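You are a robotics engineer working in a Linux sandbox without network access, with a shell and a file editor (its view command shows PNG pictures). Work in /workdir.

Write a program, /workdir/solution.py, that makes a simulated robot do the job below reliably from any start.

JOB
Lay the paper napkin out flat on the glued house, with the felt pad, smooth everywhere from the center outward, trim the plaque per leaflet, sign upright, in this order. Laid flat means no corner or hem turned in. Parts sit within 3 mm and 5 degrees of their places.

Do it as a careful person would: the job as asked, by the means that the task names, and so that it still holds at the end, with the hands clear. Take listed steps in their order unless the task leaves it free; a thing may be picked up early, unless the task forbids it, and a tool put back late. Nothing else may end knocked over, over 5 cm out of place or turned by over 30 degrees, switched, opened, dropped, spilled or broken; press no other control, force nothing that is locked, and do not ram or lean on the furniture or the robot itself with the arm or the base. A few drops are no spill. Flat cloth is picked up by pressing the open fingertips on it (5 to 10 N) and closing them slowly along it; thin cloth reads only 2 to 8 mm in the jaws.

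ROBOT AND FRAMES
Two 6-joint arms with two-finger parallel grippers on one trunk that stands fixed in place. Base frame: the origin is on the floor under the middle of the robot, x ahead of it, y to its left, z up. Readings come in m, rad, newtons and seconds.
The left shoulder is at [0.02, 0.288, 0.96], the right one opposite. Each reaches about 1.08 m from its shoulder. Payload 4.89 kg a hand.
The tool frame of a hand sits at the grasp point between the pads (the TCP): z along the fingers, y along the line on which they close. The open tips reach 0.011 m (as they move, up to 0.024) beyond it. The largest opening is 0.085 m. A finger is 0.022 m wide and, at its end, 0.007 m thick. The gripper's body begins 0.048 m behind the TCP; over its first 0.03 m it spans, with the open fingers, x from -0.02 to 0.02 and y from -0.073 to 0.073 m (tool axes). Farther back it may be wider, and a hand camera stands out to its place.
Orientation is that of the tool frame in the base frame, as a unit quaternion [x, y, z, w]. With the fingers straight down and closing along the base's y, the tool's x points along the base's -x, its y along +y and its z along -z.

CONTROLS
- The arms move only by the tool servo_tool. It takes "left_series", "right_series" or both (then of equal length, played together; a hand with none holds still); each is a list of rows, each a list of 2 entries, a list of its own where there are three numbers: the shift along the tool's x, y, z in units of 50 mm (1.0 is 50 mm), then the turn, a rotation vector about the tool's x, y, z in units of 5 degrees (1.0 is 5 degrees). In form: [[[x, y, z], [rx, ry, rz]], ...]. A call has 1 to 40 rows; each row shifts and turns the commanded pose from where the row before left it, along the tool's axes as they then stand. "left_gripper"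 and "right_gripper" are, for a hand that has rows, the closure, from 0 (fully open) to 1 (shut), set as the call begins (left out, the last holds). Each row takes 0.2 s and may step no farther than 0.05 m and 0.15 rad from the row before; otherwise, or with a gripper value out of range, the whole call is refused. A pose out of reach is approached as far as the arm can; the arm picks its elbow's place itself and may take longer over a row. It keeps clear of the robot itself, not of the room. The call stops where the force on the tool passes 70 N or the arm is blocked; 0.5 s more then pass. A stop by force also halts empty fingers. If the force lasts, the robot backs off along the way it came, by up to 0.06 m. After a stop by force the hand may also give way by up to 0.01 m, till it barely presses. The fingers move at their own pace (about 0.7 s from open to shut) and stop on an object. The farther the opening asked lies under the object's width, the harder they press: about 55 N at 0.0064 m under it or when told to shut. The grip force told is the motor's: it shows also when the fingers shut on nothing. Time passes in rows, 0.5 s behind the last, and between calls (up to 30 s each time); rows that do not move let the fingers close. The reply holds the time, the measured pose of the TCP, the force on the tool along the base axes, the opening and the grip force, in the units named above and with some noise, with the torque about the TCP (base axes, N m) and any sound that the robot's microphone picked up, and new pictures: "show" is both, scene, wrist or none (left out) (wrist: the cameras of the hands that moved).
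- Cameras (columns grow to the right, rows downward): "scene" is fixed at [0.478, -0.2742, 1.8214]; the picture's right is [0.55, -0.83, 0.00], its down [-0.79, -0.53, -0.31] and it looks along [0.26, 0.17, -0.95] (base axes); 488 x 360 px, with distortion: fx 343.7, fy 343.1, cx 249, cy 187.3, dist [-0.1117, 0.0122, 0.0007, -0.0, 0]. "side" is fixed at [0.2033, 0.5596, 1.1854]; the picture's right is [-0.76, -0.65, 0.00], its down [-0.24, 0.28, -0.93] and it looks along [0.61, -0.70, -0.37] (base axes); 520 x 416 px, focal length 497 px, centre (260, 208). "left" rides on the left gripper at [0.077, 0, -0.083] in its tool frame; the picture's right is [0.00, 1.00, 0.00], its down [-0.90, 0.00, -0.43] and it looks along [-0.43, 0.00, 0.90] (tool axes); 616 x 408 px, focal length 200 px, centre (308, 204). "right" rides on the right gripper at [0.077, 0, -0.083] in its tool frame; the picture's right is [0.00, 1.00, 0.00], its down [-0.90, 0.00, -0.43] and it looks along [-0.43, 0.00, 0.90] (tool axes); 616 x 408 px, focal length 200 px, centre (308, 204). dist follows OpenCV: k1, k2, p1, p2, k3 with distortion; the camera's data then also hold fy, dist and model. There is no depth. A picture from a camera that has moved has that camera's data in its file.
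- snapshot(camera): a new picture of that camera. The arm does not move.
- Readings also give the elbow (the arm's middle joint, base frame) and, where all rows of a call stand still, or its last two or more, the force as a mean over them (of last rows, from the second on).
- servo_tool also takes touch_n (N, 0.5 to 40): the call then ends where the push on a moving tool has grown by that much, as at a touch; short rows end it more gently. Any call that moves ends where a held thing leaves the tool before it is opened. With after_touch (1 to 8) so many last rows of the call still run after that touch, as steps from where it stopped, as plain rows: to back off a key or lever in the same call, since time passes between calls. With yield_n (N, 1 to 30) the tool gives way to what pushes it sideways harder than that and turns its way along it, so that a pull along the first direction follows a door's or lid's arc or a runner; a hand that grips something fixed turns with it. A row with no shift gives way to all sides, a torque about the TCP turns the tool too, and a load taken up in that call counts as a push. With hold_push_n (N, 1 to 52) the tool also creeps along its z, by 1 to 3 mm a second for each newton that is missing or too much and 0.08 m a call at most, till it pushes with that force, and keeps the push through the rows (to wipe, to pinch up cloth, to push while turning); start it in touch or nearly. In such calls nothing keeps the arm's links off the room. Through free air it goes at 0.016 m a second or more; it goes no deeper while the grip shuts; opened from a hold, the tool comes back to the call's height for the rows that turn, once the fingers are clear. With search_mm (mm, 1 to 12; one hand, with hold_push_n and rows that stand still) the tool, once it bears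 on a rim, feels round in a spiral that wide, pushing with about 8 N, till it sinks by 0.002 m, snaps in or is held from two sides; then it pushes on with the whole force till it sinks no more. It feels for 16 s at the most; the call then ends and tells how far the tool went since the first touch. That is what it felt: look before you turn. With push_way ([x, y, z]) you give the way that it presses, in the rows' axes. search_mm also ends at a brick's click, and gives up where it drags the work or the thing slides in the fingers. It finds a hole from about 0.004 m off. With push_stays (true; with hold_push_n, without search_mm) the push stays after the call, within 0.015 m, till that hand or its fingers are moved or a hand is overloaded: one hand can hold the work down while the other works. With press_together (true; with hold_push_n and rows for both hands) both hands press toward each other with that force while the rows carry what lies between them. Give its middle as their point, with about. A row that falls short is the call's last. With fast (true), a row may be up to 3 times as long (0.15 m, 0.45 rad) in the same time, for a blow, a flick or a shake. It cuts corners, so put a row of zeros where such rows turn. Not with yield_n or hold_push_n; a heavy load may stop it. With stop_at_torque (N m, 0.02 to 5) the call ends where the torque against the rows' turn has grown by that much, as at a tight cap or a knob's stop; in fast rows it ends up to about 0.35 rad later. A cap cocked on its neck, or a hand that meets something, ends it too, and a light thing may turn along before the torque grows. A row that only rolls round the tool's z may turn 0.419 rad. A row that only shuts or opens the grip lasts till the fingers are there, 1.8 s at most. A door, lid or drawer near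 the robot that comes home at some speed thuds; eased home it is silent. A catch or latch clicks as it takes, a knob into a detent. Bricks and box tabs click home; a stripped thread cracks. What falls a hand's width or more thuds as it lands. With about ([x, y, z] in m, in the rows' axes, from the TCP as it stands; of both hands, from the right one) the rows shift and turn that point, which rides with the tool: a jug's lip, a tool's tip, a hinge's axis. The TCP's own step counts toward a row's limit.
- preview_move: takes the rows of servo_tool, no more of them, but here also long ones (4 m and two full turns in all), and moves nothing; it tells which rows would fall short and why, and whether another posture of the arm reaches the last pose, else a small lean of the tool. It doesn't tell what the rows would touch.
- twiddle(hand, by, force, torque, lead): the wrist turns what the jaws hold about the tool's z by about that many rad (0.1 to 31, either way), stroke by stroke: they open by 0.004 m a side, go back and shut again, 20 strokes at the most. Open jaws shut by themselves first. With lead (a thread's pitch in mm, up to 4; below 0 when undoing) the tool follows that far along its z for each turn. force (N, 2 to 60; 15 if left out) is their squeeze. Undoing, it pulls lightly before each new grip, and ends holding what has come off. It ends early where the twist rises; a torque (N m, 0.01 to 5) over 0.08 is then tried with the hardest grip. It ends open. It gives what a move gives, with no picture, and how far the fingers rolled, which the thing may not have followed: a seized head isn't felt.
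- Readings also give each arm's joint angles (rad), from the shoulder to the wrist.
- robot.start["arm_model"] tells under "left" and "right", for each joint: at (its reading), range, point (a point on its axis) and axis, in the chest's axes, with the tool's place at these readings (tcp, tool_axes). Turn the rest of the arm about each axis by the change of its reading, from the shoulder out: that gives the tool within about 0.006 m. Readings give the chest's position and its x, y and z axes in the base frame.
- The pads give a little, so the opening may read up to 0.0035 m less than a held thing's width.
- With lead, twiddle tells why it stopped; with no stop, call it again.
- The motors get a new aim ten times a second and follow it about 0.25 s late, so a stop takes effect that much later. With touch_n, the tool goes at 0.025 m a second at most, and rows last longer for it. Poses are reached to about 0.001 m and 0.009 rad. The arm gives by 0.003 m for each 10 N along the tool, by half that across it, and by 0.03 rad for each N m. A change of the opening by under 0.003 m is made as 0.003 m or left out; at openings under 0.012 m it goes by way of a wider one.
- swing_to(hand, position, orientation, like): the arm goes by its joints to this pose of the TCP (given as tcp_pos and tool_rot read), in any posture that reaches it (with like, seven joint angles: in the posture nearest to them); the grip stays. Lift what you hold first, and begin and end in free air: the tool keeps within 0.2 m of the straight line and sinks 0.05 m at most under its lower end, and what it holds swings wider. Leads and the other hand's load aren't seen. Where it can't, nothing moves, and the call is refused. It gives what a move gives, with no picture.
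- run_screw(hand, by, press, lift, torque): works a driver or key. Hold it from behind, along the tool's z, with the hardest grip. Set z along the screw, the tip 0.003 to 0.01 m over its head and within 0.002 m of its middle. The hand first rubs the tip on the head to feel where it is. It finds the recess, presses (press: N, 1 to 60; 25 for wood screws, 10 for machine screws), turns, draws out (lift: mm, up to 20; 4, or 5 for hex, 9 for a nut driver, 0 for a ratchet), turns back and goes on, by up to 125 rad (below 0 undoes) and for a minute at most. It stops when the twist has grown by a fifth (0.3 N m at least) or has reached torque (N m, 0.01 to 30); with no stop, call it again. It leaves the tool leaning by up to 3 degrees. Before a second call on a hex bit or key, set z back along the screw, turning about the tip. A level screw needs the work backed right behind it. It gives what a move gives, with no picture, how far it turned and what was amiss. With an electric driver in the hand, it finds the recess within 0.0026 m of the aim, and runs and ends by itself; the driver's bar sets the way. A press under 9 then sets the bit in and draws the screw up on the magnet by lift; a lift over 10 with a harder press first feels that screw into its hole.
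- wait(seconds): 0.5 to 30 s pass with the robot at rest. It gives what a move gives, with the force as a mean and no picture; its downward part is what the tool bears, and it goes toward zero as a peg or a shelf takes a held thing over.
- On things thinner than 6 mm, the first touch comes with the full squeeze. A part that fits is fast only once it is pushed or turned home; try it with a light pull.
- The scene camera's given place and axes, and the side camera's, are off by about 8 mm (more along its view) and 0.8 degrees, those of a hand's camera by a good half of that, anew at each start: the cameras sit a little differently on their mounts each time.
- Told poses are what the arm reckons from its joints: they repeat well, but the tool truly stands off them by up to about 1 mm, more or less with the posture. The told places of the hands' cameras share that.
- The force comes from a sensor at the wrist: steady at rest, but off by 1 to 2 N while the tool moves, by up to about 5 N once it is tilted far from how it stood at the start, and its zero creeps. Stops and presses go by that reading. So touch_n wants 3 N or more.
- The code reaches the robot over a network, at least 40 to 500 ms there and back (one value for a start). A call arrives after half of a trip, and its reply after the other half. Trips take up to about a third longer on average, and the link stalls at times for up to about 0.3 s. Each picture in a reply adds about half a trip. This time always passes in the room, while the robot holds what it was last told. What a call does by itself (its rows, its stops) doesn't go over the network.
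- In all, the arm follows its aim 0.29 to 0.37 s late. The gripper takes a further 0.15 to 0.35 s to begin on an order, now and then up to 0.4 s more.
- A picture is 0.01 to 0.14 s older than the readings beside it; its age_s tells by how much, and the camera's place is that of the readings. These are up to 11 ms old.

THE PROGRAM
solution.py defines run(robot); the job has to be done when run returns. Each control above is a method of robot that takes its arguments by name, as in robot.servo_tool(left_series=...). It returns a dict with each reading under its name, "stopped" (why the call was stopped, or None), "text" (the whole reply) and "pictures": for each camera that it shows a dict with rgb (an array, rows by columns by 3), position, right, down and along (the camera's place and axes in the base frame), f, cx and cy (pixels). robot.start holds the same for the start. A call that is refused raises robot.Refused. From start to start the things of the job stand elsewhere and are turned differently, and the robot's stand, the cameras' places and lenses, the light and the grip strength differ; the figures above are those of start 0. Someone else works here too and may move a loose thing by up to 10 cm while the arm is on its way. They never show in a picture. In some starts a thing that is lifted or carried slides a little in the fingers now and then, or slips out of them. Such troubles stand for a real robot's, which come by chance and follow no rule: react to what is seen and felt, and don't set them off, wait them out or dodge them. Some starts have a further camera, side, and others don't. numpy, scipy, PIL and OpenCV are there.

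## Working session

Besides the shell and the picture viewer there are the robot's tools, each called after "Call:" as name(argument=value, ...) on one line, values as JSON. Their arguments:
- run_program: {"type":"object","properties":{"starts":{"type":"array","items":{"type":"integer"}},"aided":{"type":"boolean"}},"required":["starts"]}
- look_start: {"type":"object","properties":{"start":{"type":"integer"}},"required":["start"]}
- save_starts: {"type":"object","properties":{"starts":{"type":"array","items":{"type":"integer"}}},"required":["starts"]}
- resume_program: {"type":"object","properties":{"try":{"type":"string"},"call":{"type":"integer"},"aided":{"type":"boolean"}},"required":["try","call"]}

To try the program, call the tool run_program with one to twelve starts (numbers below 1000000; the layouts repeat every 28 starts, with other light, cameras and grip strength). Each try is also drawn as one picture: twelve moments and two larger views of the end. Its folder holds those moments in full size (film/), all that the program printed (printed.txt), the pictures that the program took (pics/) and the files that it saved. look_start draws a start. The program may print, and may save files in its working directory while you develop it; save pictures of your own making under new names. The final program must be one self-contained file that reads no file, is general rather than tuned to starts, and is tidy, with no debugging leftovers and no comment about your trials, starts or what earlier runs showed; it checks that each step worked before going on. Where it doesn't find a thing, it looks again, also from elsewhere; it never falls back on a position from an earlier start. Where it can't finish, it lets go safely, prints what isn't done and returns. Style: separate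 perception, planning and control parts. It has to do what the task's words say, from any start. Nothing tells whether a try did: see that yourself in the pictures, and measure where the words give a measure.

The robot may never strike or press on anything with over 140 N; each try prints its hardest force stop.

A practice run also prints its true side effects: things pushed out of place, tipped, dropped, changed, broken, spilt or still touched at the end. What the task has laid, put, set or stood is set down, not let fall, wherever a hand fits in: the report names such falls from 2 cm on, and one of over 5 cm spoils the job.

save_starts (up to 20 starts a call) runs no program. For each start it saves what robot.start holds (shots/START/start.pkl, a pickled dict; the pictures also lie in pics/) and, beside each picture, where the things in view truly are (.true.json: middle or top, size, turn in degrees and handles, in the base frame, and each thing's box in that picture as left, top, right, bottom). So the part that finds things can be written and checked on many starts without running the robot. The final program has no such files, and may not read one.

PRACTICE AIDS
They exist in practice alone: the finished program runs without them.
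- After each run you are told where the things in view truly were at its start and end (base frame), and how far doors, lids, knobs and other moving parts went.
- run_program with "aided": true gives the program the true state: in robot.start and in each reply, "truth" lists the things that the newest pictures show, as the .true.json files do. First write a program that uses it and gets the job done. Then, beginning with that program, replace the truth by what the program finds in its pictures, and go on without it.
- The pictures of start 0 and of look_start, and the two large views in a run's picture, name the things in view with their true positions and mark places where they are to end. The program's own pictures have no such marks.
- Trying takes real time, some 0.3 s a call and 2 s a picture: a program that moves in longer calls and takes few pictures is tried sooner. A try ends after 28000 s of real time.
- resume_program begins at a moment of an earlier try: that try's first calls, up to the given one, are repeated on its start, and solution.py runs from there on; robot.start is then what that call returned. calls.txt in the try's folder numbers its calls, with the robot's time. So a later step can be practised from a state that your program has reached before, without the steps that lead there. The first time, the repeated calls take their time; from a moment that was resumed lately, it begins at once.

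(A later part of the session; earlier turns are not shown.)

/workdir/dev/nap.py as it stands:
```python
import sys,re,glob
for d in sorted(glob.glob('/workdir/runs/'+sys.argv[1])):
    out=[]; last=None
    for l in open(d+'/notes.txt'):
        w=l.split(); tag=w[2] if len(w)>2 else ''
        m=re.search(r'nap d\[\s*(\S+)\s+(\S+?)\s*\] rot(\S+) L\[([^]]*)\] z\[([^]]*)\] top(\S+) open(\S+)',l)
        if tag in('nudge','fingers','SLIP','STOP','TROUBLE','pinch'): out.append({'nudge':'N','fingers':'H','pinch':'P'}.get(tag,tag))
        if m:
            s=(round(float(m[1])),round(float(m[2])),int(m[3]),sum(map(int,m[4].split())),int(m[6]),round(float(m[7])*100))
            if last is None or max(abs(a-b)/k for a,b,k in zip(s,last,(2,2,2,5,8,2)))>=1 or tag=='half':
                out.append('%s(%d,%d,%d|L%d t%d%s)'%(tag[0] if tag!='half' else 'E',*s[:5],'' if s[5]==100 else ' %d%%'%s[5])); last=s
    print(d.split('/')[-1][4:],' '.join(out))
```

Call:
run_program(starts=[119,121,122,124,125,128,129,130,131,132,133,134], aided=true)

```text
start 119: the program ran to its end; ended at 1527 s after 670 calls; force stops 0; side effects: none; picture: runs/088_start119/film.png
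truly, at the start (base frame, m): paper napkin middle [0.782, 0.122, 0.741], its own corners [[0.714, 0.176, 0.74], [0.714, 0.068, 0.74], [0.822, 0.068, 0.74], [0.822, 0.176, 0.741]], 100% lying open; glued house top [0.832, -0.12, 0.778], turned 2.0 degrees; felt pad middle [0.816, 0.245, 0.759], turned -115.0 degrees; plaque middle [0.832, -0.108, 0.759], turned 2.0 degrees; roof slat middle [0.691, -0.447, 0.756], turned 78.0 degrees; roof slat middle [0.766, -0.588, 0.756], turned -19.0 degrees; chimney middle [0.768, -0.504, 0.755], turned -123.0 degrees; flat tree middle [0.924, -0.349, 0.753], turned -61.0 degrees; flat tree middle [0.796, -0.422, 0.753], turned 94.0 degrees; star middle [0.829, -0.33, 0.75], turned -174.0 degrees; snowflake disc middle [0.723, 0.224, 0.75], turned 92.0 degrees; noel sign middle [0.74, -0.327, 0.75], turned -93.0 degrees; gold tree middle [0.727, 0.307, 0.772], turned -180.0 degrees
truly, at the end (base frame, m): paper napkin middle [0.796, -0.108, 0.779], its own corners [[0.742, -0.174, 0.782], [0.849, -0.172, 0.783], [0.843, -0.069, 0.784], [0.752, -0.071, 0.786]], 99% lying open; glued house top [0.795, -0.102, 0.778], turned -1.0 degrees; felt pad middle [0.806, 0.229, 0.759], turned -117.0 degrees; plaque middle [0.795, -0.09, 0.759], turned -1.0 degrees; roof slat middle [0.761, -0.028, 0.774], turned 47.0 degrees; roof slat middle [0.831, -0.029, 0.774], turned -49.0 degrees; chimney middle [0.843, 0.001, 0.773], turned -1.0 degrees; flat tree middle [0.692, -0.139, 0.771], turned 0.0 degrees; flat tree middle [0.896, -0.143, 0.771], turned -1.0 degrees; star middle [0.703, 0.007, 0.768], turned -145.0 degrees; snowflake disc middle [0.9, 0.006, 0.768], turned 179.0 degrees; noel sign middle [0.793, -0.21, 0.768], turned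 -1.0 degrees; favor base middle [0.725, 0.48, 0.753], turned -90.0 degrees; tiny house middle [0.727, 0.375, 0.773], turned -84.0 degrees
The napkin is laid and smoothed, and the plaque is trimmed.

start 121: the program ran to its end; ended at 1330 s after 703 calls; force stops 0; side effects: none; picture: runs/088_start121/film.png
truly, at the start (base frame, m): paper napkin middle [0.732, 0.222, 0.741], its own corners [[0.664, 0.276, 0.74], [0.664, 0.168, 0.74], [0.772, 0.168, 0.74], [0.773, 0.276, 0.741]], 100% lying open; glued house top [0.854, 0.011, 0.778], turned 176.0 degrees; felt pad middle [0.762, 0.322, 0.759], turned 109.0 degrees; plaque middle [0.853, -0.001, 0.759], turned 176.0 degrees; roof slat middle [0.668, -0.212, 0.756], turned -166.0 degrees; roof slat middle [0.69, -0.305, 0.756], turned 141.0 degrees; chimney middle [0.884, -0.436, 0.755], turned 113.0 degrees; flat tree middle [0.789, -0.226, 0.753], turned -167.0 degrees; flat tree middle [0.957, -0.32, 0.753], turned -169.0 degrees; star middle [0.931, -0.231, 0.75], turned -90.0 degrees; snowflake disc middle [0.672, 0.329, 0.75], turned -127.0 degrees; noel sign middle [0.665, 0.027, 0.75], turned -73.0 degrees; gold tree middle [0.677, 0.407, 0.772], turned 180.0 degrees; tiny house middle [0.677, 0.475, 0.773], turned -84.0 degrees
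truly, at the end (base frame, m): paper napkin middle [0.847, 0.023, 0.779], its own corners [[0.908, 0.083, 0.778], [0.802, 0.091, 0.784], [0.793, -0.01, 0.787], [0.888, -0.021, 0.779]], 100% lying open; glued house top [0.844, 0.018, 0.778], turned 176.0 degrees; felt pad middle [0.762, 0.324, 0.759], turned 109.0 degrees; plaque middle [0.843, 0.006, 0.759], turned 176.0 degrees; roof slat middle [0.804, -0.054, 0.774], turned 129.0 degrees; roof slat middle [0.873, -0.059, 0.774], turned -136.0 degrees; chimney middle [0.79, -0.083, 0.773], turned 176.0 degrees; flat tree middle [0.745, 0.063, 0.771], turned 177.0 degrees; flat tree middle [0.949, 0.05, 0.771], turned 176.0 degrees; star middle [0.934, -0.099, 0.768], turned -112.0 degrees; snowflake disc middle [0.733, -0.084, 0.768], turned 176.0 degrees; noel sign middle [0.665, 0.027, 0.75], turned -73.0 degrees; tiny house middle [0.677, 0.475, 0.773], turned -84.0 degrees; gold tree middle [0.677, 0.407, 0.772], turned 180.0 degrees; favor base middle [0.675, 0.58, 0.753], turned -90.0 degrees
Stopped: a spot is out of sight. Not done: fitting the sign.

start 122: the program ran to its end; ended at 1341 s after 726 calls; force stops 0; side effects: none; picture: runs/088_start122/film.png
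truly, at the start (base frame, m): paper napkin middle [0.732, 0.222, 0.741], its own corners [[0.664, 0.276, 0.74], [0.664, 0.168, 0.74], [0.772, 0.168, 0.74], [0.772, 0.276, 0.741]], 100% lying open; glued house top [0.841, -0.007, 0.778], turned 86.0 degrees; felt pad middle [0.863, 0.244, 0.759], turned -116.0 degrees; plaque middle [0.829, -0.006, 0.759], turned 86.0 degrees; roof slat middle [0.767, -0.258, 0.756], turned 70.0 degrees; roof slat middle [0.684, -0.462, 0.756], turned -169.0 degrees; chimney middle [0.74, -0.381, 0.755], turned -91.0 degrees; flat tree middle [0.876, -0.279, 0.753], turned -75.0 degrees; flat tree middle [0.859, -0.436, 0.753], turned -122.0 degrees; star middle [0.656, -0.361, 0.75], turned 80.0 degrees; snowflake disc middle [0.636, 0.296, 0.75], turned 93.0 degrees; noel sign middle [0.687, -0.254, 0.75], turned -94.0 degrees; gold tree middle [0.677, 0.407, 0.772], turned -180.0 degrees; tiny house middle [0.677, 0.475, 0.773], turned -84.0 degrees
truly, at the end (base frame, m): paper napkin middle [0.826, -0.004, 0.779], its own corners [[0.887, -0.066, 0.778], [0.898, 0.041, 0.778], [0.791, 0.048, 0.783], [0.785, -0.043, 0.781]], 100% lying open; glued house top [0.821, -0.003, 0.778], turned 86.0 degrees; felt pad middle [0.861, 0.243, 0.759], turned -116.0 degrees; plaque middle [0.809, -0.002, 0.759], turned 86.0 degrees; roof slat middle [0.75, 0.037, 0.774], turned 37.0 degrees; roof slat middle [0.745, -0.032, 0.774], turned 134.0 degrees; chimney middle [0.721, 0.052, 0.773], turned 86.0 degrees; flat tree middle [0.868, 0.095, 0.771], turned 86.0 degrees; flat tree middle [0.853, -0.107, 0.771], turned 86.0 degrees; star middle [0.702, -0.089, 0.768], turned 86.0 degrees; snowflake disc middle [0.72, 0.109, 0.768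], turned 25.0 degrees; noel sign middle [0.929, -0.011, 0.768], turned 86.0 degrees; tiny house middle [0.677, 0.475, 0.773], turned -84.0 degrees; gold tree middle [0.677, 0.407, 0.772], turned -180.0 degrees; favor base middle [0.675, 0.58, 0.753], turned -90.0 degrees
The napkin is laid and smoothed, and the plaque is trimmed.

start 124: the program ran to its end; ended at 1017 s after 609 calls; force stops 0; side effects: none; picture: runs/088_start124/film.png
truly, at the start (base frame, m): paper napkin middle [0.732, 0.222, 0.741], its own corners [[0.664, 0.276, 0.74], [0.664, 0.168, 0.74], [0.772, 0.168, 0.74], [0.773, 0.276, 0.741]], 100% lying open; glued house top [0.784, 0.006, 0.778], turned -94.0 degrees; felt pad middle [0.86, 0.344, 0.759], turned -152.0 degrees; plaque middle [0.796, 0.005, 0.759], turned -94.0 degrees; roof slat middle [0.81, -0.454, 0.756], turned 177.0 degrees; roof slat middle [0.698, -0.431, 0.756], turned 95.0 degrees; chimney middle [0.915, -0.203, 0.755], turned -41.0 degrees; flat tree middle [0.936, -0.328, 0.753], turned -157.0 degrees; flat tree middle [0.789, -0.246, 0.753], turned -139.0 degrees; star middle [0.613, -0.229, 0.75], turned 132.0 degrees; snowflake disc middle [0.738, 0.309, 0.75], turned 162.0 degrees; noel sign middle [0.705, -0.218, 0.75], turned 101.0 degrees; gold tree middle [0.677, 0.407, 0.772], turned 180.0 degrees; tiny house middle [0.677, 0.475, 0.773], turned -84.0 degrees
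truly, at the end (base frame, m): paper napkin middle [0.778, 0.007, 0.779], its own corners [[0.713, 0.064, 0.781], [0.711, -0.043, 0.784], [0.812, -0.044, 0.785], [0.819, 0.051, 0.787]], 100% lying open; glued house top [0.783, 0.006, 0.778], turned -94.0 degrees; felt pad middle [0.86, 0.345, 0.759], turned -152.0 degrees; plaque middle [0.795, 0.005, 0.759], turned -94.0 degrees; roof slat middle [0.856, -0.034, 0.774], turned -142.0 degrees; roof slat middle [0.86, 0.035, 0.774], turned -46.0 degrees; chimney middle [0.884, -0.049, 0.773], turned -94.0 degrees; flat tree middle [0.752, 0.11, 0.771], turned -95.0 degrees; flat tree middle [0.737, -0.093, 0.771], turned -94.0 degrees; star middle [0.9, 0.09, 0.768], turned -166.0 degrees; snowflake disc middle [0.885, -0.106, 0.768], turned -94.0 degrees; noel sign middle [0.676, 0.013, 0.768], turned -95.0 degrees; tiny house middle [0.677, 0.475, 0.773], turned -84.0 degrees; gold tree middle [0.677, 0.407, 0.772], turned 180.0 degrees; favor base middle [0.675, 0.58, 0.753], turned -90.0 degrees
The napkin is laid and smoothed, and the plaque is trimmed.

start 125: the program ran to its end; ended at 1134 s after 692 calls; force stops 0; side effects: none; picture: runs/088_start125/film.png
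truly, at the start (base frame, m): paper napkin middle [0.732, 0.222, 0.741], its own corners [[0.664, 0.276, 0.74], [0.664, 0.168, 0.74], [0.772, 0.168, 0.74], [0.773, 0.276, 0.741]], 100% lying open; glued house top [0.77, 0.013, 0.778], turned -86.0 degrees; felt pad middle [0.667, 0.341, 0.759], turned -82.0 degrees; plaque middle [0.782, 0.014, 0.759], turned -86.0 degrees; roof slat middle [0.64, -0.252, 0.756], turned -80.0 degrees; roof slat middle [0.925, -0.352, 0.756], turned 154.0 degrees; chimney middle [0.799, -0.353, 0.755], turned 78.0 degrees; flat tree middle [0.794, -0.225, 0.753], turned -169.0 degrees; flat tree middle [0.677, -0.484, 0.753], turned -99.0 degrees; star middle [0.909, -0.27, 0.75], turned -108.0 degrees; snowflake disc middle [0.623, 0.239, 0.75], turned 60.0 degrees; noel sign middle [0.708, -0.252, 0.75], turned -97.0 degrees; gold tree middle [0.677, 0.407, 0.772], turned 180.0 degrees
truly, at the end (base frame, m): paper napkin middle [0.764, 0.013, 0.779], its own corners [[0.696, 0.065, 0.778], [0.701, -0.04, 0.787], [0.803, -0.034, 0.786], [0.798, 0.057, 0.78]], 96% lying open; glued house top [0.77, 0.013, 0.778], turned -87.0 degrees; felt pad middle [0.665, 0.343, 0.759], turned -83.0 degrees; plaque middle [0.782, 0.014, 0.759], turned -87.0 degrees; roof slat middle [0.841, 0.052, 0.774], turned -39.0 degrees; roof slat middle [0.846, -0.018, 0.774], turned -135.0 degrees; chimney middle [0.877, -0.027, 0.773], turned -87.0 degrees; flat tree middle [0.724, 0.113, 0.771], turned -86.0 degrees; flat tree middle [0.736, -0.091, 0.771], turned -87.0 degrees; star middle [0.871, 0.116, 0.768], turned 57.0 degrees; snowflake disc middle [0.885, -0.084, 0.768], turned 93.0 degrees; noel sign middle [0.661, 0.006, 0.768], turned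 -86.0 degrees; tiny house middle [0.677, 0.475, 0.773], turned -84.0 degrees; gold tree middle [0.677, 0.407, 0.772], turned 180.0 degrees; favor base middle [0.675, 0.58, 0.753], turned -90.0 degrees
the roof slat slipped from the left hand; trying again
The napkin is laid and smoothed, and the plaque is trimmed.

start 128: the program ran to its end; ended at 1284 s after 581 calls; force stops 0; side effects: none; picture: runs/088_start128/film.png
truly, at the start (base frame, m): paper napkin middle [0.732, 0.222, 0.741], its own corners [[0.664, 0.276, 0.74], [0.664, 0.168, 0.74], [0.772, 0.168, 0.74], [0.773, 0.276, 0.741]], 100% lying open; glued house top [0.78, 0.024, 0.778], turned -90.0 degrees; felt pad middle [0.78, 0.349, 0.759], turned 2.0 degrees; plaque middle [0.792, 0.024, 0.759], turned -90.0 degrees; roof slat middle [0.626, -0.185, 0.756], turned 91.0 degrees; roof slat middle [0.639, -0.345, 0.756], turned -80.0 degrees; chimney middle [0.706, -0.467, 0.755], turned 84.0 degrees; flat tree middle [0.841, -0.239, 0.753], turned -54.0 degrees; flat tree middle [0.84, -0.392, 0.753], turned -154.0 degrees; star middle [0.718, -0.298, 0.75], turned 171.0 degrees; snowflake disc middle [0.647, 0.344, 0.75], turned 54.0 degrees; noel sign middle [0.69, -0.205, 0.75], turned -65.0 degrees; gold tree middle [0.677, 0.407, 0.772], turned 180.0 degrees; tiny house middle [0.677, 0.475, 0.773], turned -84.0 degrees
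truly, at the end (base frame, m): paper napkin middle [0.775, 0.024, 0.779], its own corners [[0.707, 0.076, 0.778], [0.71, -0.029, 0.779], [0.815, -0.026, 0.782], [0.812, 0.071, 0.783]], 100% lying open; glued house top [0.781, 0.024, 0.778], turned -90.0 degrees; felt pad middle [0.78, 0.348, 0.759], turned 1.0 degrees; plaque middle [0.793, 0.024, 0.759], turned -90.0 degrees; roof slat middle [0.841, -0.06, 0.765], turned 172.0 degrees; roof slat middle [0.639, -0.345, 0.756], turned -80.0 degrees; chimney middle [0.885, -0.023, 0.773], turned -91.0 degrees; flat tree middle [0.841, -0.239, 0.753], turned -54.0 degrees; flat tree middle [0.84, -0.392, 0.753], turned -154.0 degrees; star middle [0.718, -0.298, 0.75], turned 171.0 degrees; snowflake disc middle [0.647, 0.344, 0.75], turned 54.0 degrees; noel sign middle [0.69, -0.205, 0.75], turned -65.0 degrees; tiny house middle [0.677, 0.475, 0.773], turned -84.0 degrees; gold tree middle [0.677, 0.407, 0.772], turned 180.0 degrees; favor base middle [0.675, 0.58, 0.753], turned -90.0 degrees
the roof slat slipped from the left hand; trying again
Stopped: the roof slat could not be taken. Not done: fitting the roof slat, fitting the roof slat, fitting the tree, fitting the tree, fitting the snowflake disc, fitting the star, fitting the sign.

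start 129: the program ran to its end; ended at 1233 s after 619 calls; force stops 0; side effects: none; picture: runs/088_start129/film.png
truly, at the start (base frame, m): paper napkin middle [0.732, 0.172, 0.741], its own corners [[0.664, 0.226, 0.74], [0.664, 0.118, 0.74], [0.772, 0.118, 0.74], [0.773, 0.226, 0.741]], 100% lying open; glued house top [0.756, -0.033, 0.778], turned -86.0 degrees; felt pad middle [0.832, 0.247, 0.759], turned 36.0 degrees; plaque middle [0.768, -0.032, 0.759], turned -86.0 degrees; roof slat middle [0.713, -0.252, 0.756], turned -112.0 degrees; roof slat middle [0.732, -0.51, 0.756], turned 154.0 degrees; chimney middle [0.661, -0.409, 0.755], turned -56.0 degrees; flat tree middle [0.819, -0.255, 0.753], turned -63.0 degrees; flat tree middle [0.751, -0.405, 0.753], turned 14.0 degrees; star middle [0.901, -0.395, 0.75], turned 70.0 degrees; snowflake disc middle [0.756, 0.26, 0.75], turned -127.0 degrees; noel sign middle [0.91, -0.255, 0.75], turned -100.0 degrees; gold tree middle [0.677, 0.357, 0.772], turned 180.0 degrees
truly, at the end (base frame, m): paper napkin middle [0.748, -0.036, 0.779], its own corners [[0.679, 0.015, 0.778], [0.688, -0.089, 0.78], [0.787, -0.081, 0.785], [0.785, 0.011, 0.784]], 98% lying open; glued house top [0.755, -0.033, 0.778], turned -86.0 degrees; felt pad middle [0.832, 0.247, 0.759], turned 37.0 degrees; plaque middle [0.767, -0.032, 0.759], turned -86.0 degrees; roof slat middle [0.827, 0.007, 0.774], turned -38.0 degrees; roof slat middle [0.831, -0.062, 0.774], turned -134.0 degrees; chimney middle [0.862, -0.073, 0.773], turned -86.0 degrees; flat tree middle [0.723, -0.137, 0.771], turned -86.0 degrees; flat tree middle [0.709, 0.066, 0.771], turned -86.0 degrees; star middle [0.858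, 0.071, 0.768], turned -14.0 degrees; snowflake disc middle [0.871, -0.13, 0.768], turned -86.0 degrees; noel sign middle [0.647, -0.041, 0.768], turned -86.0 degrees; tiny house middle [0.677, 0.425, 0.773], turned -84.0 degrees; favor base middle [0.675, 0.53, 0.753], turned -90.0 degrees; gold tree middle [0.677, 0.357, 0.772], turned 180.0 degrees
The napkin is laid and smoothed, and the plaque is trimmed.

start 130: the program ran to its end; ended at 1410 s after 642 calls; force stops 0; side effects: none; picture: runs/088_start130/film.png
truly, at the start (base frame, m): paper napkin middle [0.732, 0.222, 0.741], its own corners [[0.664, 0.276, 0.74], [0.664, 0.168, 0.74], [0.772, 0.168, 0.74], [0.772, 0.276, 0.741]], 100% lying open; glued house top [0.774, 0.002, 0.778], turned -92.0 degrees; felt pad middle [0.903, 0.237, 0.759], turned 82.0 degrees; plaque middle [0.786, 0.002, 0.759], turned -92.0 degrees; roof slat middle [0.828, -0.396, 0.756], turned -76.0 degrees; roof slat middle [0.674, -0.379, 0.756], turned 87.0 degrees; chimney middle [0.648, -0.222, 0.755], turned 22.0 degrees; flat tree middle [0.839, -0.196, 0.753], turned -179.0 degrees; flat tree middle [0.739, -0.33, 0.753], turned 175.0 degrees; star middle [0.733, -0.427, 0.75], turned -38.0 degrees; snowflake disc middle [0.794, 0.311, 0.75], turned -27.0 degrees; noel sign middle [0.703, -0.218, 0.75], turned -88.0 degrees; gold tree middle [0.677, 0.407, 0.772], turned -180.0 degrees; tiny house middle [0.677, 0.475, 0.773], turned -84.0 degrees
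truly, at the end (base frame, m): paper napkin middle [0.767, 0.002, 0.779], its own corners [[0.7, 0.056, 0.778], [0.7, -0.05, 0.782], [0.803, -0.048, 0.782], [0.806, 0.048, 0.781]], 100% lying open; glued house top [0.774, 0.002, 0.778], turned -92.0 degrees; felt pad middle [0.901, 0.235, 0.759], turned 83.0 degrees; plaque middle [0.786, 0.002, 0.759], turned -92.0 degrees; roof slat middle [0.85, 0.035, 0.774], turned -44.0 degrees; roof slat middle [0.848, -0.034, 0.774], turned -140.0 degrees; chimney middle [0.877, -0.048, 0.773], turned -92.0 degrees; flat tree middle [0.738, 0.105, 0.771], turned -91.0 degrees; flat tree middle [0.732, -0.099, 0.771], turned -93.0 degrees; star middle [0.887, 0.092, 0.768], turned -164.0 degrees; snowflake disc middle [0.881, -0.105, 0.768], turned 89.0 degrees; noel sign middle [0.667, 0.005, 0.768], turned -92.0 degrees; tiny house middle [0.677, 0.475, 0.773], turned -84.0 degrees; gold tree middle [0.677, 0.407, 0.772], turned -180.0 degrees; favor base middle [0.675, 0.58, 0.753], turned -90.0 degrees
The napkin is laid and smoothed, and the plaque is trimmed.

start 131: the program ran to its end; ended at 1243 s after 636 calls; force stops 0; side effects: none; picture: runs/088_start131/film.png
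truly, at the start (base frame, m): paper napkin middle [0.732, 0.222, 0.741], its own corners [[0.664, 0.276, 0.74], [0.664, 0.168, 0.74], [0.772, 0.168, 0.74], [0.773, 0.276, 0.741]], 100% lying open; glued house top [0.808, 0.004, 0.778], turned -89.0 degrees; felt pad middle [0.906, 0.236, 0.759], turned -81.0 degrees; plaque middle [0.82, 0.004, 0.759], turned -89.0 degrees; roof slat middle [0.643, -0.216, 0.756], turned -93.0 degrees; roof slat middle [0.67, -0.361, 0.756], turned -64.0 degrees; chimney middle [0.756, -0.289, 0.755], turned -68.0 degrees; flat tree middle [0.911, -0.372, 0.753], turned -95.0 degrees; flat tree middle [0.685, -0.477, 0.753], turned 105.0 degrees; star middle [0.715, -0.208, 0.75], turned 10.0 degrees; snowflake disc middle [0.711, 0.331, 0.75], turned -77.0 degrees; noel sign middle [0.866, -0.243, 0.75], turned -44.0 degrees; gold tree middle [0.677, 0.407, 0.772], turned 180.0 degrees; tiny house middle [0.677, 0.475, 0.773], turned -84.0 degrees
truly, at the end (base frame, m): paper napkin middle [0.798, 0.002, 0.779], its own corners [[0.729, 0.053, 0.778], [0.733, -0.05, 0.779], [0.837, -0.046, 0.778], [0.835, 0.05, 0.779]], 100% lying open; glued house top [0.803, 0.005, 0.778], turned -89.0 degrees; felt pad middle [0.905, 0.239, 0.759], turned -82.0 degrees; plaque middle [0.815, 0.005, 0.759], turned -89.0 degrees; roof slat middle [0.878, -0.029, 0.774], turned -137.0 degrees; roof slat middle [0.878, 0.041, 0.774], turned -41.0 degrees; chimney middle [0.909, -0.041, 0.773], turned -89.0 degrees; flat tree middle [0.766, -0.097, 0.771], turned -89.0 degrees; flat tree middle [0.763, 0.107, 0.771], turned -89.0 degrees; star middle [0.91, 0.103, 0.768], turned 54.0 degrees; snowflake disc middle [0.915, -0.098, 0.768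], turned -90.0 degrees; noel sign middle [0.696, 0.003, 0.768], turned -89.0 degrees; tiny house middle [0.677, 0.475, 0.773], turned -84.0 degrees; gold tree middle [0.677, 0.407, 0.772], turned 180.0 degrees; favor base middle [0.675, 0.58, 0.753], turned -90.0 degrees
The napkin is laid and smoothed, and the plaque is trimmed.

start 132: the program ran to its end; ended at 1218 s after 679 calls; force stops 0; side effects: none; picture: runs/088_start132/film.png
truly, at the start (base frame, m): paper napkin middle [0.732, 0.222, 0.741], its own corners [[0.664, 0.276, 0.74], [0.664, 0.168, 0.74], [0.772, 0.168, 0.74], [0.772, 0.276, 0.741]], 100% lying open; glued house top [0.805, 0.015, 0.778], turned -90.0 degrees; felt pad middle [0.9, 0.327, 0.759], turned 151.0 degrees; plaque middle [0.817, 0.015, 0.759], turned -90.0 degrees; roof slat middle [0.653, -0.228, 0.756], turned -97.0 degrees; roof slat middle [0.796, -0.469, 0.756], turned 31.0 degrees; chimney middle [0.78, -0.216, 0.755], turned 123.0 degrees; flat tree middle [0.874, -0.223, 0.753], turned 30.0 degrees; flat tree middle [0.855, -0.356, 0.753], turned -121.0 degrees; star middle [0.732, -0.364, 0.75], turned -21.0 degrees; snowflake disc middle [0.683, 0.348, 0.75], turned -62.0 degrees; noel sign middle [0.704, -0.24, 0.75], turned -80.0 degrees; gold tree middle [0.677, 0.407, 0.772], turned -180.0 degrees; tiny house middle [0.677, 0.475, 0.773], turned -84.0 degrees
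truly, at the end (base frame, m): paper napkin middle [0.797, 0.016, 0.779], its own corners [[0.73, 0.068, 0.785], [0.73, -0.037, 0.779], [0.838, -0.034, 0.78], [0.835, 0.061, 0.784]], 99% lying open; glued house top [0.805, 0.016, 0.778], turned -89.0 degrees; felt pad middle [0.899, 0.327, 0.759], turned 151.0 degrees; plaque middle [0.817, 0.016, 0.759], turned -89.0 degrees; roof slat middle [0.88, -0.018, 0.774], turned -137.0 degrees; roof slat middle [0.88, 0.051, 0.774], turned -42.0 degrees; chimney middle [0.911, -0.03, 0.773], turned -89.0 degrees; flat tree middle [0.765, 0.117, 0.771], turned -90.0 degrees; flat tree middle [0.768, -0.086, 0.771], turned -89.0 degrees; star middle [0.805, -0.427, 0.75], turned -20.0 degrees; snowflake disc middle [0.917, -0.087, 0.768], turned -93.0 degrees; noel sign middle [0.704, -0.24, 0.75], turned -80.0 degrees; tiny house middle [0.677, 0.475, 0.773], turned -84.0 degrees; gold tree middle [0.677, 0.407, 0.772], turned -180.0 degrees; favor base middle [0.675, 0.58, 0.753], turned -90.0 degrees
Stopped: the star could not be taken. Not done: fitting the star, fitting the sign.

start 133: the program ran to its end; ended at 1351 s after 667 calls; force stops 0; side effects: none; picture: runs/088_start133/film.png
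truly, at the start (base frame, m): paper napkin middle [0.732, 0.222, 0.741], its own corners [[0.664, 0.276, 0.74], [0.664, 0.168, 0.74], [0.772, 0.168, 0.74], [0.773, 0.276, 0.741]], 100% lying open; glued house top [0.811, 0.01, 0.778], turned 85.0 degrees; felt pad middle [0.741, 0.332, 0.759], turned 95.0 degrees; plaque middle [0.799, 0.011, 0.759], turned 85.0 degrees; roof slat middle [0.652, -0.225, 0.756], turned -89.0 degrees; roof slat middle [0.613, -0.235, 0.756], turned 88.0 degrees; chimney middle [0.73, -0.385, 0.755], turned 113.0 degrees; flat tree middle [0.771, -0.214, 0.753], turned -3.0 degrees; flat tree middle [0.923, -0.337, 0.753], turned 146.0 degrees; star middle [0.866, -0.242, 0.75], turned 176.0 degrees; snowflake disc middle [0.673, 0.322, 0.75], turned 97.0 degrees; noel sign middle [0.703, -0.217, 0.75], turned -85.0 degrees; gold tree middle [0.677, 0.407, 0.772], turned 180.0 degrees; tiny house middle [0.677, 0.475, 0.773], turned -84.0 degrees
truly, at the end (base frame, m): paper napkin middle [0.817, 0.012, 0.78], its own corners [[0.877, -0.049, 0.779], [0.889, 0.054, 0.787], [0.784, 0.058, 0.787], [0.774, -0.031, 0.784]], 99% lying open; glued house top [0.81, 0.01, 0.778], turned 85.0 degrees; felt pad middle [0.741, 0.33, 0.759], turned 91.0 degrees; plaque middle [0.798, 0.011, 0.759], turned 85.0 degrees; roof slat middle [0.739, 0.051, 0.774], turned 37.0 degrees; roof slat middle [0.733, -0.018, 0.774], turned 133.0 degrees; chimney middle [0.71, 0.066, 0.773], turned 85.0 degrees; flat tree middle [0.858, 0.108, 0.771], turned 85.0 degrees; flat tree middle [0.84, -0.095, 0.771], turned 85.0 degrees; star middle [0.691, -0.077, 0.768], turned 157.0 degrees; snowflake disc middle [0.711, 0.123, 0.768], turned 85.0 degrees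; noel sign middle [0.918, 0.0, 0.768], turned 85.0 degrees; tiny house middle [0.677, 0.475, 0.773], turned -84.0 degrees; gold tree middle [0.677, 0.407, 0.772], turned 180.0 degrees; favor base middle [0.675, 0.58, 0.753], turned -90.0 degrees
The napkin is laid and smoothed, and the plaque is trimmed.

start 134: the program ran to its end; ended at 1082 s after 614 calls; force stops 0; side effects: none; picture: runs/088_start134/film.png
truly, at the start (base frame, m): paper napkin middle [0.732, 0.222, 0.741], its own corners [[0.664, 0.276, 0.74], [0.664, 0.168, 0.74], [0.772, 0.168, 0.74], [0.773, 0.276, 0.741]], 100% lying open; glued house top [0.768, 0.007, 0.778], turned -90.0 degrees; felt pad middle [0.633, 0.206, 0.759], turned 104.0 degrees; plaque middle [0.78, 0.007, 0.759], turned -90.0 degrees; roof slat middle [0.829, -0.394, 0.756], turned 14.0 degrees; roof slat middle [0.801, -0.245, 0.756], turned -89.0 degrees; chimney middle [0.892, -0.322, 0.755], turned 110.0 degrees; flat tree middle [0.904, -0.197, 0.753], turned 147.0 degrees; flat tree middle [0.666, -0.453, 0.753], turned -109.0 degrees; star middle [0.813, -0.469, 0.75], turned -57.0 degrees; snowflake disc middle [0.698, 0.324, 0.75], turned -5.0 degrees; noel sign middle [0.708, -0.195, 0.75], turned 175.0 degrees; gold tree middle [0.677, 0.407, 0.772], turned 180.0 degrees
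truly, at the end (base frame, m): paper napkin middle [0.761, 0.006, 0.779], its own corners [[0.693, 0.059, 0.779], [0.695, -0.049, 0.778], [0.799, -0.042, 0.786], [0.798, 0.052, 0.785]], 100% lying open; glued house top [0.768, 0.008, 0.778], turned -90.0 degrees; felt pad middle [0.629, 0.206, 0.759], turned 104.0 degrees; plaque middle [0.78, 0.008, 0.759], turned -90.0 degrees; roof slat middle [0.842, 0.042, 0.774], turned -43.0 degrees; roof slat middle [0.843, -0.028, 0.774], turned -138.0 degrees; chimney middle [0.873, -0.04, 0.773], turned -91.0 degrees; flat tree middle [0.73, 0.11, 0.771], turned -91.0 degrees; flat tree middle [0.729, -0.094, 0.771], turned -90.0 degrees; star middle [0.879, 0.101, 0.768], turned -161.0 degrees; snowflake disc middle [0.878, -0.096, 0.768], turned 149.0 degrees; noel sign middle [0.661, 0.008, 0.768], turned -90.0 degrees; tiny house middle [0.677, 0.475, 0.773], turned -84.0 degrees; gold tree middle [0.677, 0.407, 0.772], turned 180.0 degrees; favor base middle [0.675, 0.58, 0.753], turned -90.0 degrees
The napkin is laid and smoothed, and the plaque is trimmed.
```

```bash
cd /workdir; python3 dev/nap.py '088*' | cut -c1-330; echo; tail -8 runs/088_start121/notes.txt | cut -c1-170; echo; grep -n -A40 SLIP runs/088_start128/notes.txt | grep -vE 'true' | cut -c1-170; echo; grep -A30 'fetch star' runs/088_start132/notes.txt | cut -c1-170 | head -32
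```

```text
start119 f(3,222,-90|L0 t-35) f(4,214,-90|L0 t-35) H P H(0,2,-1|L-12 t20 99%) H(2,-2,1|L-14 t20 99%) H d(2,-1,1|L-8 t12) d(1,-1,1|L-8 t3) H s(2,-1,1|L-14 t9) s(0,-1,2|L-20 t15 98%) E(0,-1,2|L-20 t14 99%) d(1,0,2|L-19 t5 99%) H s(1,-1,2|L-26 t8 96%) E(2,-1,3|L-28 t8 95%) f(1,-1,3|L-29 t8 97%) STOP STOP f(1,-2,2|L-27 t8 99%)
start121 f(112,-208,95|L1 t-35) H P f(-3,2,-1|L-11 t9) d(-3,1,-1|L-12 t26) d(-3,1,-1|L-11 t8) H s(-2,-1,-1|L-13 t7) E(-2,-1,-1|L-14 t8) H s(-2,0,0|L-19 t9) E(-2,0,0|L-21 t9) STOP STOP STOP STOP STOP STOP STOP TROUBLE
start122 f(219,78,-176|L0 t-35) H P H(2,1,0|L-13 t20 99%) H f(0,0,-2|L-5 t7) H s(0,-1,-1|L-17 t6) E(1,-1,-1|L-21 t9) H E(0,-1,-1|L-22 t6) STOP STOP STOP STOP
start124 P H(1,2,0|L-13 t20) H f(-1,0,0|L-11 t11) d(0,-1,2|L-12 t11) H E(0,-1,2|L-13 t7) H E(-1,-1,2|L-14 t7) f(-2,-1,1|L-20 t7) STOP STOP STOP
start125 P H(2,2,1|L-13 t19) H(2,0,-1|L-12 t19) H f(0,-2,-3|L-11 t9) d(0,-3,-3|L-17 t16) d(0,-3,-2|L-12 t7) H s(1,-3,-1|L-18 t6) s(1,-3,-1|L-22 t7 98%) E(1,-2,-1|L-27 t8 97%) H E(1,-2,-1|L-31 t10 97%) STOP STOP STOP SLIP STOP STOP STOP
start128 P H(-1,1,0|L-17 t21) H(4,4,2|L-19 t20 97%) H(1,1,1|L-16 t20) H f(0,0,1|L-12 t10) d(0,-1,1|L-7 t4) H s(2,-2,3|L-17 t11) s(1,-2,2|L-14 t3) E(1,-2,2|L-16 t4) H s(0,-1,1|L-21 t5) E(0,-1,1|L-19 t5) STOP STOP SLIP H TROUBLE
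start129 P H(0,2,-2|L-16 t22) H(3,0,-1|L-14 t21) H d(3,-2,-3|L-18 t7) H s(3,-2,-1|L-22 t7) s(2,-2,-1|L-31 t8 99%) E(2,-2,-1|L-29 t6 98%) H E(2,-2,-1|L-30 t7 99%) STOP STOP STOP
start130 P H(1,2,-1|L-13 t20) H(2,0,0|L-12 t20) H f(1,-2,0|L-11 t12) d(2,-3,1|L-13 t4) H s(2,-3,1|L-18 t3) E(2,-4,1|L-19 t3) H E(2,-3,1|L-22 t5) STOP STOP STOP STOP
start131 f(-219,-64,-1|L1 t-35) P H(1,3,3|L-12 t19) H(3,0,0|L-11 t19 99%) H f(3,-2,1|L-12 t7) d(3,-2,1|L-14 t15) d(3,-1,1|L-7 t6) H s(2,-1,2|L-13 t6) E(2,-1,2|L-14 t5) H E(2,-1,2|L-17 t7) STOP f(2,-2,1|L-22 t6 99%) STOP STOP STOP STOP
start132 P H(0,2,1|L-12 t20) H(1,0,1|L-12 t20) H f(-1,-2,0|L-4 t9) d(-1,-4,-1|L-6 t20) d(0,-3,-1|L-2 t9) H s(0,-4,1|L-14 t10) s(2,-5,0|L-22 t7 99%) E(2,-5,0|L-22 t7) H E(2,-4,1|L-20 t7) STOP f(1,-4,1|L-21 t7 98%) STOP STOP STOP H STOP STOP H STOP STOP TROUBLE
start133 H P H(-1,2,-2|L-15 t20 99%) H(4,0,0|L-16 t19 99%) H f(4,-1,-1|L-10 t13) d(3,-2,-1|L-16 t16) d(2,-3,-2|L-23 t10) H E(2,-3,-2|L-25 t11) H E(1,-3,-2|L-27 t10 98%) STOP
start134 P H(-1,2,0|L-13 t20 98%) H(2,-1,0|L-13 t20 99%) H f(1,-2,0|L-8 t13) d(2,-4,1|L-10 t12) d(2,-4,1|L-16 t8) H E(2,-4,1|L-18 t8) H E(2,-4,1|L-16 t7) STOP STOP f(2,-4,1|L-21 t8) STOP STOP STOP

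1268 p105   sits roof 0.86 46 (0.1 0.0 0.0 | 0.0 0.0 -0.1) [0.4 0.2 0.0 yaw0.0 tilt0]
1276 p106 again sign [('0.53 t0', '[-74.0 65.9 0.0 yaw-17.1 tilt0]'), ('0.53 t0', '[-74.2 11.0 0.0 yaw-17.2 tilt0]')]
1279 p107 again sign [('0.44 t90', '[-120.3 -61.9 13.0 yaw72.8 tilt0]'), ('0.44 t90', '[-120.3 -61.9 13.0 yaw-107.2 tilt0]')]
1296 p110 again sign [('0.12 t90', '[-169.1 -154.2 13.0 yaw72.8 tilt0]'), ('0.12 t90', '[-169.1 -154.2 13.0 yaw-107.2 tilt0]')]
1296 p110 upset 0.16 0.18 [-169.3 -165.1 0.0 yaw-107.3 tilt0] [-168.6 -156.4 12.4 yaw73.3 tilt0] 0 72
1316 p116 again sign [('0.42 t0', '[414.9 114.5 0.0 yaw-20.5 tilt0]'), ('0.39 t0', '[397.0 -210.0 0.0 yaw158.3 tilt0]')]
1324 p117 again sign [('0.38 t90', '[456.0 148.2 13.0 yaw-99.6 tilt0]'), ('0.38 t90', '[456.0 148.2 13.0 yaw80.4 tilt0]')]
1324 p117 TROUBLE a spot is out of sight

141: 866 p57 SLIP the roof slat slipped from the left hand
142- 879 p58 again roof slat [('0.35 t90', '[3.4 15.6 7.0 yaw-180.0 tilt90]'), ('0.24 t90', '[-3.8 -15.7 7.0 yaw-179.8 tilt90]')]
143- 894 p61 again roof slat [('0.48 t90', '[-1.0 -16.1 7.0 yaw0.1 tilt90]'), ('0.29 t90', '[2.0 15.7 7.0 yaw0.1 tilt90]')]
144- 894 p61 upset 0.50 0.43 [-1.0 -16.1 7.0 yaw0.1 tilt90] [-1.0 -15.8 4.6 yaw-1.1 tilt90] 90 80
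145- 906 p62 there roof slat 0.41 (2.5 0.0 1.0 | 0.0 -0.5 0.0) [-3.4 -14.8 7.0 yaw-0.4 tilt90]
146- 914 p62 BLOCKED roof slat
147- 925 p63 again roof slat [('0.29 t90', '[-1.0 -16.2 7.0 yaw-0.0 tilt90]'), ('0.25 t90', '[4.0 14.4 7.0 yaw-3.1 tilt90]')]
148- 939 p66 again roof slat [('0.50 t90', '[-1.0 -16.1 7.0 yaw0.1 tilt90]'), ('0.33 t90', '[1.3 15.7 7.0 yaw0.3 tilt90]')]
149- 939 p66 upset 0.51 0.46 [-1.0 -16.2 7.0 yaw0.1 tilt90] [-1.0 -15.8 5.7 yaw-0.5 tilt90] 90 84
150- 954 p67 there roof slat 0.30 (1.4 0.0 -1.1 | 0.0 2.5 0.0) [-2.6 -17.1 7.0 yaw2.6 tilt90]
151- 968 p68 again roof slat [('0.31 t90', '[3.5 15.5 7.0 yaw-179.9 tilt90]'), ('0.19 t90', '[-2.4 -16.7 7.0 yaw177.0 tilt90]')]
152- 982 p71 again roof slat [('0.31 t90', '[-1.1 -16.4 7.0 yaw0.0 tilt90]'), ('0.22 t90', '[9.0 14.3 7.0 yaw0.1 tilt90]')]
153- 982 p71 upset 0.52 0.48 [-1.1 -16.3 7.0 yaw0.2 tilt90] [-1.0 -16.0 5.7 yaw-0.4 tilt90] 90 85
154- 996 p72 there roof slat 0.28 (1.4 0.0 -0.9 | 0.0 2.6 0.0) [-2.6 -17.0 7.0 yaw2.8 tilt90]
155-1009 p73 again roof slat [('0.31 t90', '[-1.2 -16.2 7.0 yaw0.1 tilt90]'), ('0.20 t90', '[3.5 14.2 7.0 yaw-3.2 tilt90]')]
156-1024 p76 again roof slat [('0.30 t90', '[3.3 15.5 7.0 yaw-180.0 tilt90]'), ('0.21 t90', '[3.4 -17.0 7.0 yaw179.9 tilt90]')]
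157-1024 p76 upset 0.51 0.45 [3.2 15.5 7.0 yaw-179.9 tilt90] [3.8 15.5 9.2 yaw179.3 tilt90] 90 97
158-1036 p77 there roof slat 0.30 (-2.8 0.0 0.7 | 0.0 2.3 0.0) [0.3 15.2 7.0 yaw-177.6 tilt90]
159-1050 p78 again roof slat [('0.42 t90', '[3.4 15.6 7.0 yaw-179.9 tilt90]'), ('0.27 t90', '[-3.3 -15.8 7.0 yaw179.9 tilt90]')]
160-1064 p81 again roof slat [('0.31 t90', '[3.5 15.4 7.0 yaw-179.9 tilt90]'), ('0.21 t90', '[4.4 -17.2 7.0 yaw180.0 tilt90]')]
161-1064 p81 upset 0.52 0.41 [3.4 15.4 7.0 yaw-179.9 tilt90] [4.8 15.0 10.9 yaw178.0 tilt90] 90 103
162-1077 p82 there roof slat 0.29 (-3.0 0.0 0.5 | 0.0 2.3 0.0) [0.4 15.3 7.0 yaw-177.7 tilt90]
163-1091 p83 again roof slat [('0.42 t90', '[3.5 15.7 7.0 yaw-179.8 tilt90]'), ('0.28 t90', '[1.2 15.9 7.0 yaw0.3 tilt90]')]
164-1105 p86 again roof slat [('0.31 t90', '[-1.1 -16.1 7.0 yaw0.0 tilt90]'), ('0.20 t90', '[7.1 14.9 7.0 yaw-0.0 tilt90]')]
165-1105 p86 upset 0.51 0.46 [-1.1 -16.1 7.0 yaw0.1 tilt90] [-1.1 -15.9 5.8 yaw-0.4 tilt90] 90 85
166-1120 p87 there roof slat 0.41 (2.4 0.0 1.2 | 0.0 -0.2 0.0) [-3.3 -14.6 7.0 yaw-0.1 tilt90]
167-1128 p87 BLOCKED roof slat
168-1137 p88 again roof slat [('0.30 t90', '[-1.1 -16.2 7.0 yaw-0.0 tilt90]'), ('0.24 t90', '[-2.5 -17.1 7.0 yaw176.7 tilt90]')]
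169-1151 p91 again roof slat [('0.30 t90', '[3.4 15.7 7.0 yaw-180.0 tilt90]'), ('0.21 t90', '[9.1 14.7 7.0 yaw-0.0 tilt90]')]
170-1151 p91 upset 0.50 0.48 [3.3 15.5 7.0 yaw179.9 tilt90] [3.5 15.6 8.2 yaw179.7 tilt90] 90 94
171-1151 p91 DRAG roof slat right [ 89.1 -12.6   0. ]
172-1170 p91 fingers 0.7 [ 0.3 -0.4 -0.3] rot0.2 F[-0.9  0.1  4.1] 
173-1191 p91 slide [-0.2 -0.3 -0.6] rot0.1 F[-3.9 -0.7  4.4] 
174-1196 p92 again roof slat [('0.36 t90', '[5.0 -16.3 7.0 yaw179.6 tilt90]'), ('0.24 t90', '[10.2 -17.1 7.0 yaw-0.2 tilt90]')]
175-1211 p95 again roof slat [('0.35 t90', '[-0.7 -16.0 7.0 yaw-0.3 tilt90]'), ('0.22 t90', '[2.2 15.8 7.0 yaw-0.3 tilt90]')]
176-1211 p95 upset 0.53 0.54 [-0.8 -15.9 7.0 yaw-0.4 tilt90] [-0.8 -16.0 6.7 yaw-0.4 tilt90] 90 91
177-1224 p96 there roof slat 0.45 (2.0 0.0 1.1 | 0.0 0.1 0.0) [-2.7 -14.6 7.0 yaw-0.3 tilt90]
178-1232 p96 BLOCKED roof slat
179-1242 p97 again roof slat [('0.25 t90', '[3.4 13.5 7.0 yaw-3.9 tilt90]'), ('0.20 t90', '[4.5 12.0 7.0 yaw175.7 tilt90]')]
180-1256 p100 again roof slat [('0.48 t90', '[4.0 15.8 7.0 yaw179.6 tilt90]'), ('0.35 t90', '[2.9 15.9 7.0 yaw-0.3 tilt90]')]
181-1256 p100 upset 0.52 0.54 [3.9 15.7 7.0 yaw179.6 tilt90] [4.0 15.6 5.9 yaw179.6 tilt90] 90 89

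1012 p85 fetch star ('right', Grip(x=0, y=3.6, yaw=0, width=44.8, tips=4, cost=0.0), 'lean 24 cost 3.0') 
1015 p86 there star 0.00 (0.0 0.0 0.0 | 0.0 0.0 0.0) [-89.4 38.4 0.0 yaw-2.6 tilt0]
1021 p87 again star [('0.73 t0', '[1.3 -1.1 0.0 yaw0.2 tilt0]')]
1022 p88 again star [('0.51 t0', '[2.1 -1.1 0.0 yaw-0.3 tilt0]')]
1022 p88 fetch star ('right', Grip(x=0, y=3.6, yaw=0, width=44.8, tips=4, cost=0.0), 'lean 24 cost 3.0') 
1025 p89 there star 0.85 (-0.6 1.0 0.0 | 0.0 0.0 0.6) [1.0 -1.0 0.0 yaw0.3 tilt0]
1028 p89 STOP stopped in row 5 (right hand): the arm was blocked (forearm on something outside); the commanded pose is now the measured one
1032 p89 BLOCKED star
1034 p90 again star [('0.53 t0', '[1.9 -1.0 0.0 yaw-0.6 tilt0]')]
1034 p90 fetch star ('right', Grip(x=0, y=3.6, yaw=0, width=44.8, tips=4, cost=0.0), 'lean 24 cost 3.0') 
1036 p91 there star 0.84 (-0.4 0.6 0.0 | 0.0 0.0 0.7) [1.2 -1.0 0.0 yaw0.2 tilt0]
1039 p91 STOP stopped in row 5 (right hand): the arm was blocked (forearm on something outside); the commanded pose is now the measured one
1043 p91 BLOCKED star
1045 p92 again star [('0.54 t0', '[1.9 -1.3 0.0 yaw-0.7 tilt0]')]
1045 p92 DRAG star right [ -9.4 -11.7   0. ]
1067 p92 fingers 0.8 [ 0.1  0.4 -0.5] rot0.2 F[-0.7 -0.3  4.3] 
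1071 p92 slide [-0.3 -0.  -0.8] rot0.2 F[1.6 1.5 4.5] 
1078 p93 again star [('0.54 t0', '[1.9 -0.8 0.0 yaw-0.3 tilt0]')]
1090 p96 again star [('0.61 t0', '[1.7 -0.7 0.0 yaw0.0 tilt0]')]
1090 p96 upset 0.74 0.74 [1.6 -0.8 0.0 yaw0.0 tilt0] [1.6 -0.7 -0.4 yaw0.1 tilt0] 0 1
1090 p96 underside 0.000
1090 p96 fetch star ('right', Grip(x=0, y=3.6, yaw=0, width=44.8, tips=4, cost=0.0), 'lean 24 cost 3.0') 
1093 p97 there star 0.83 (-0.1 0.4 0.0 | 0.0 0.0 0.1) [1.3 -0.6 0.0 yaw0.1 tilt0]
1096 p97 STOP stopped in row 4 (right hand): the arm was blocked (forearm on something outside); the commanded pose is now the measured one
1100 p97 BLOCKED star
1102 p98 again star [('0.55 t0', '[2.3 -0.8 0.0 yaw-0.5 tilt0]')]
1114 p101 again star [('0.62 t0', '[1.9 -0.9 0.0 yaw-0.1 tilt0]')]
1114 p101 upset 0.75 0.74 [1.7 -0.8 0.0 yaw0.0 tilt0] [1.6 -0.6 -0.3 yaw0.2 tilt0] 0 1
1114 p101 underside 0.000
1114 p101 fetch star ('right', Grip(x=0, y=3.6, yaw=0, width=44.8, tips=4, cost=0.0), 'lean 24 cost 3.0') 
1116 p102 there star 0.84 (-0.0 0.4 0.0 | 0.0 0.0 0.0) [1.4 -0.6 0.0 yaw0.1 tilt0]
1120 p102 STOP stopped in row 4 (right hand): the arm was blocked (forearm on something outside); the commanded pose is now the measured one
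```

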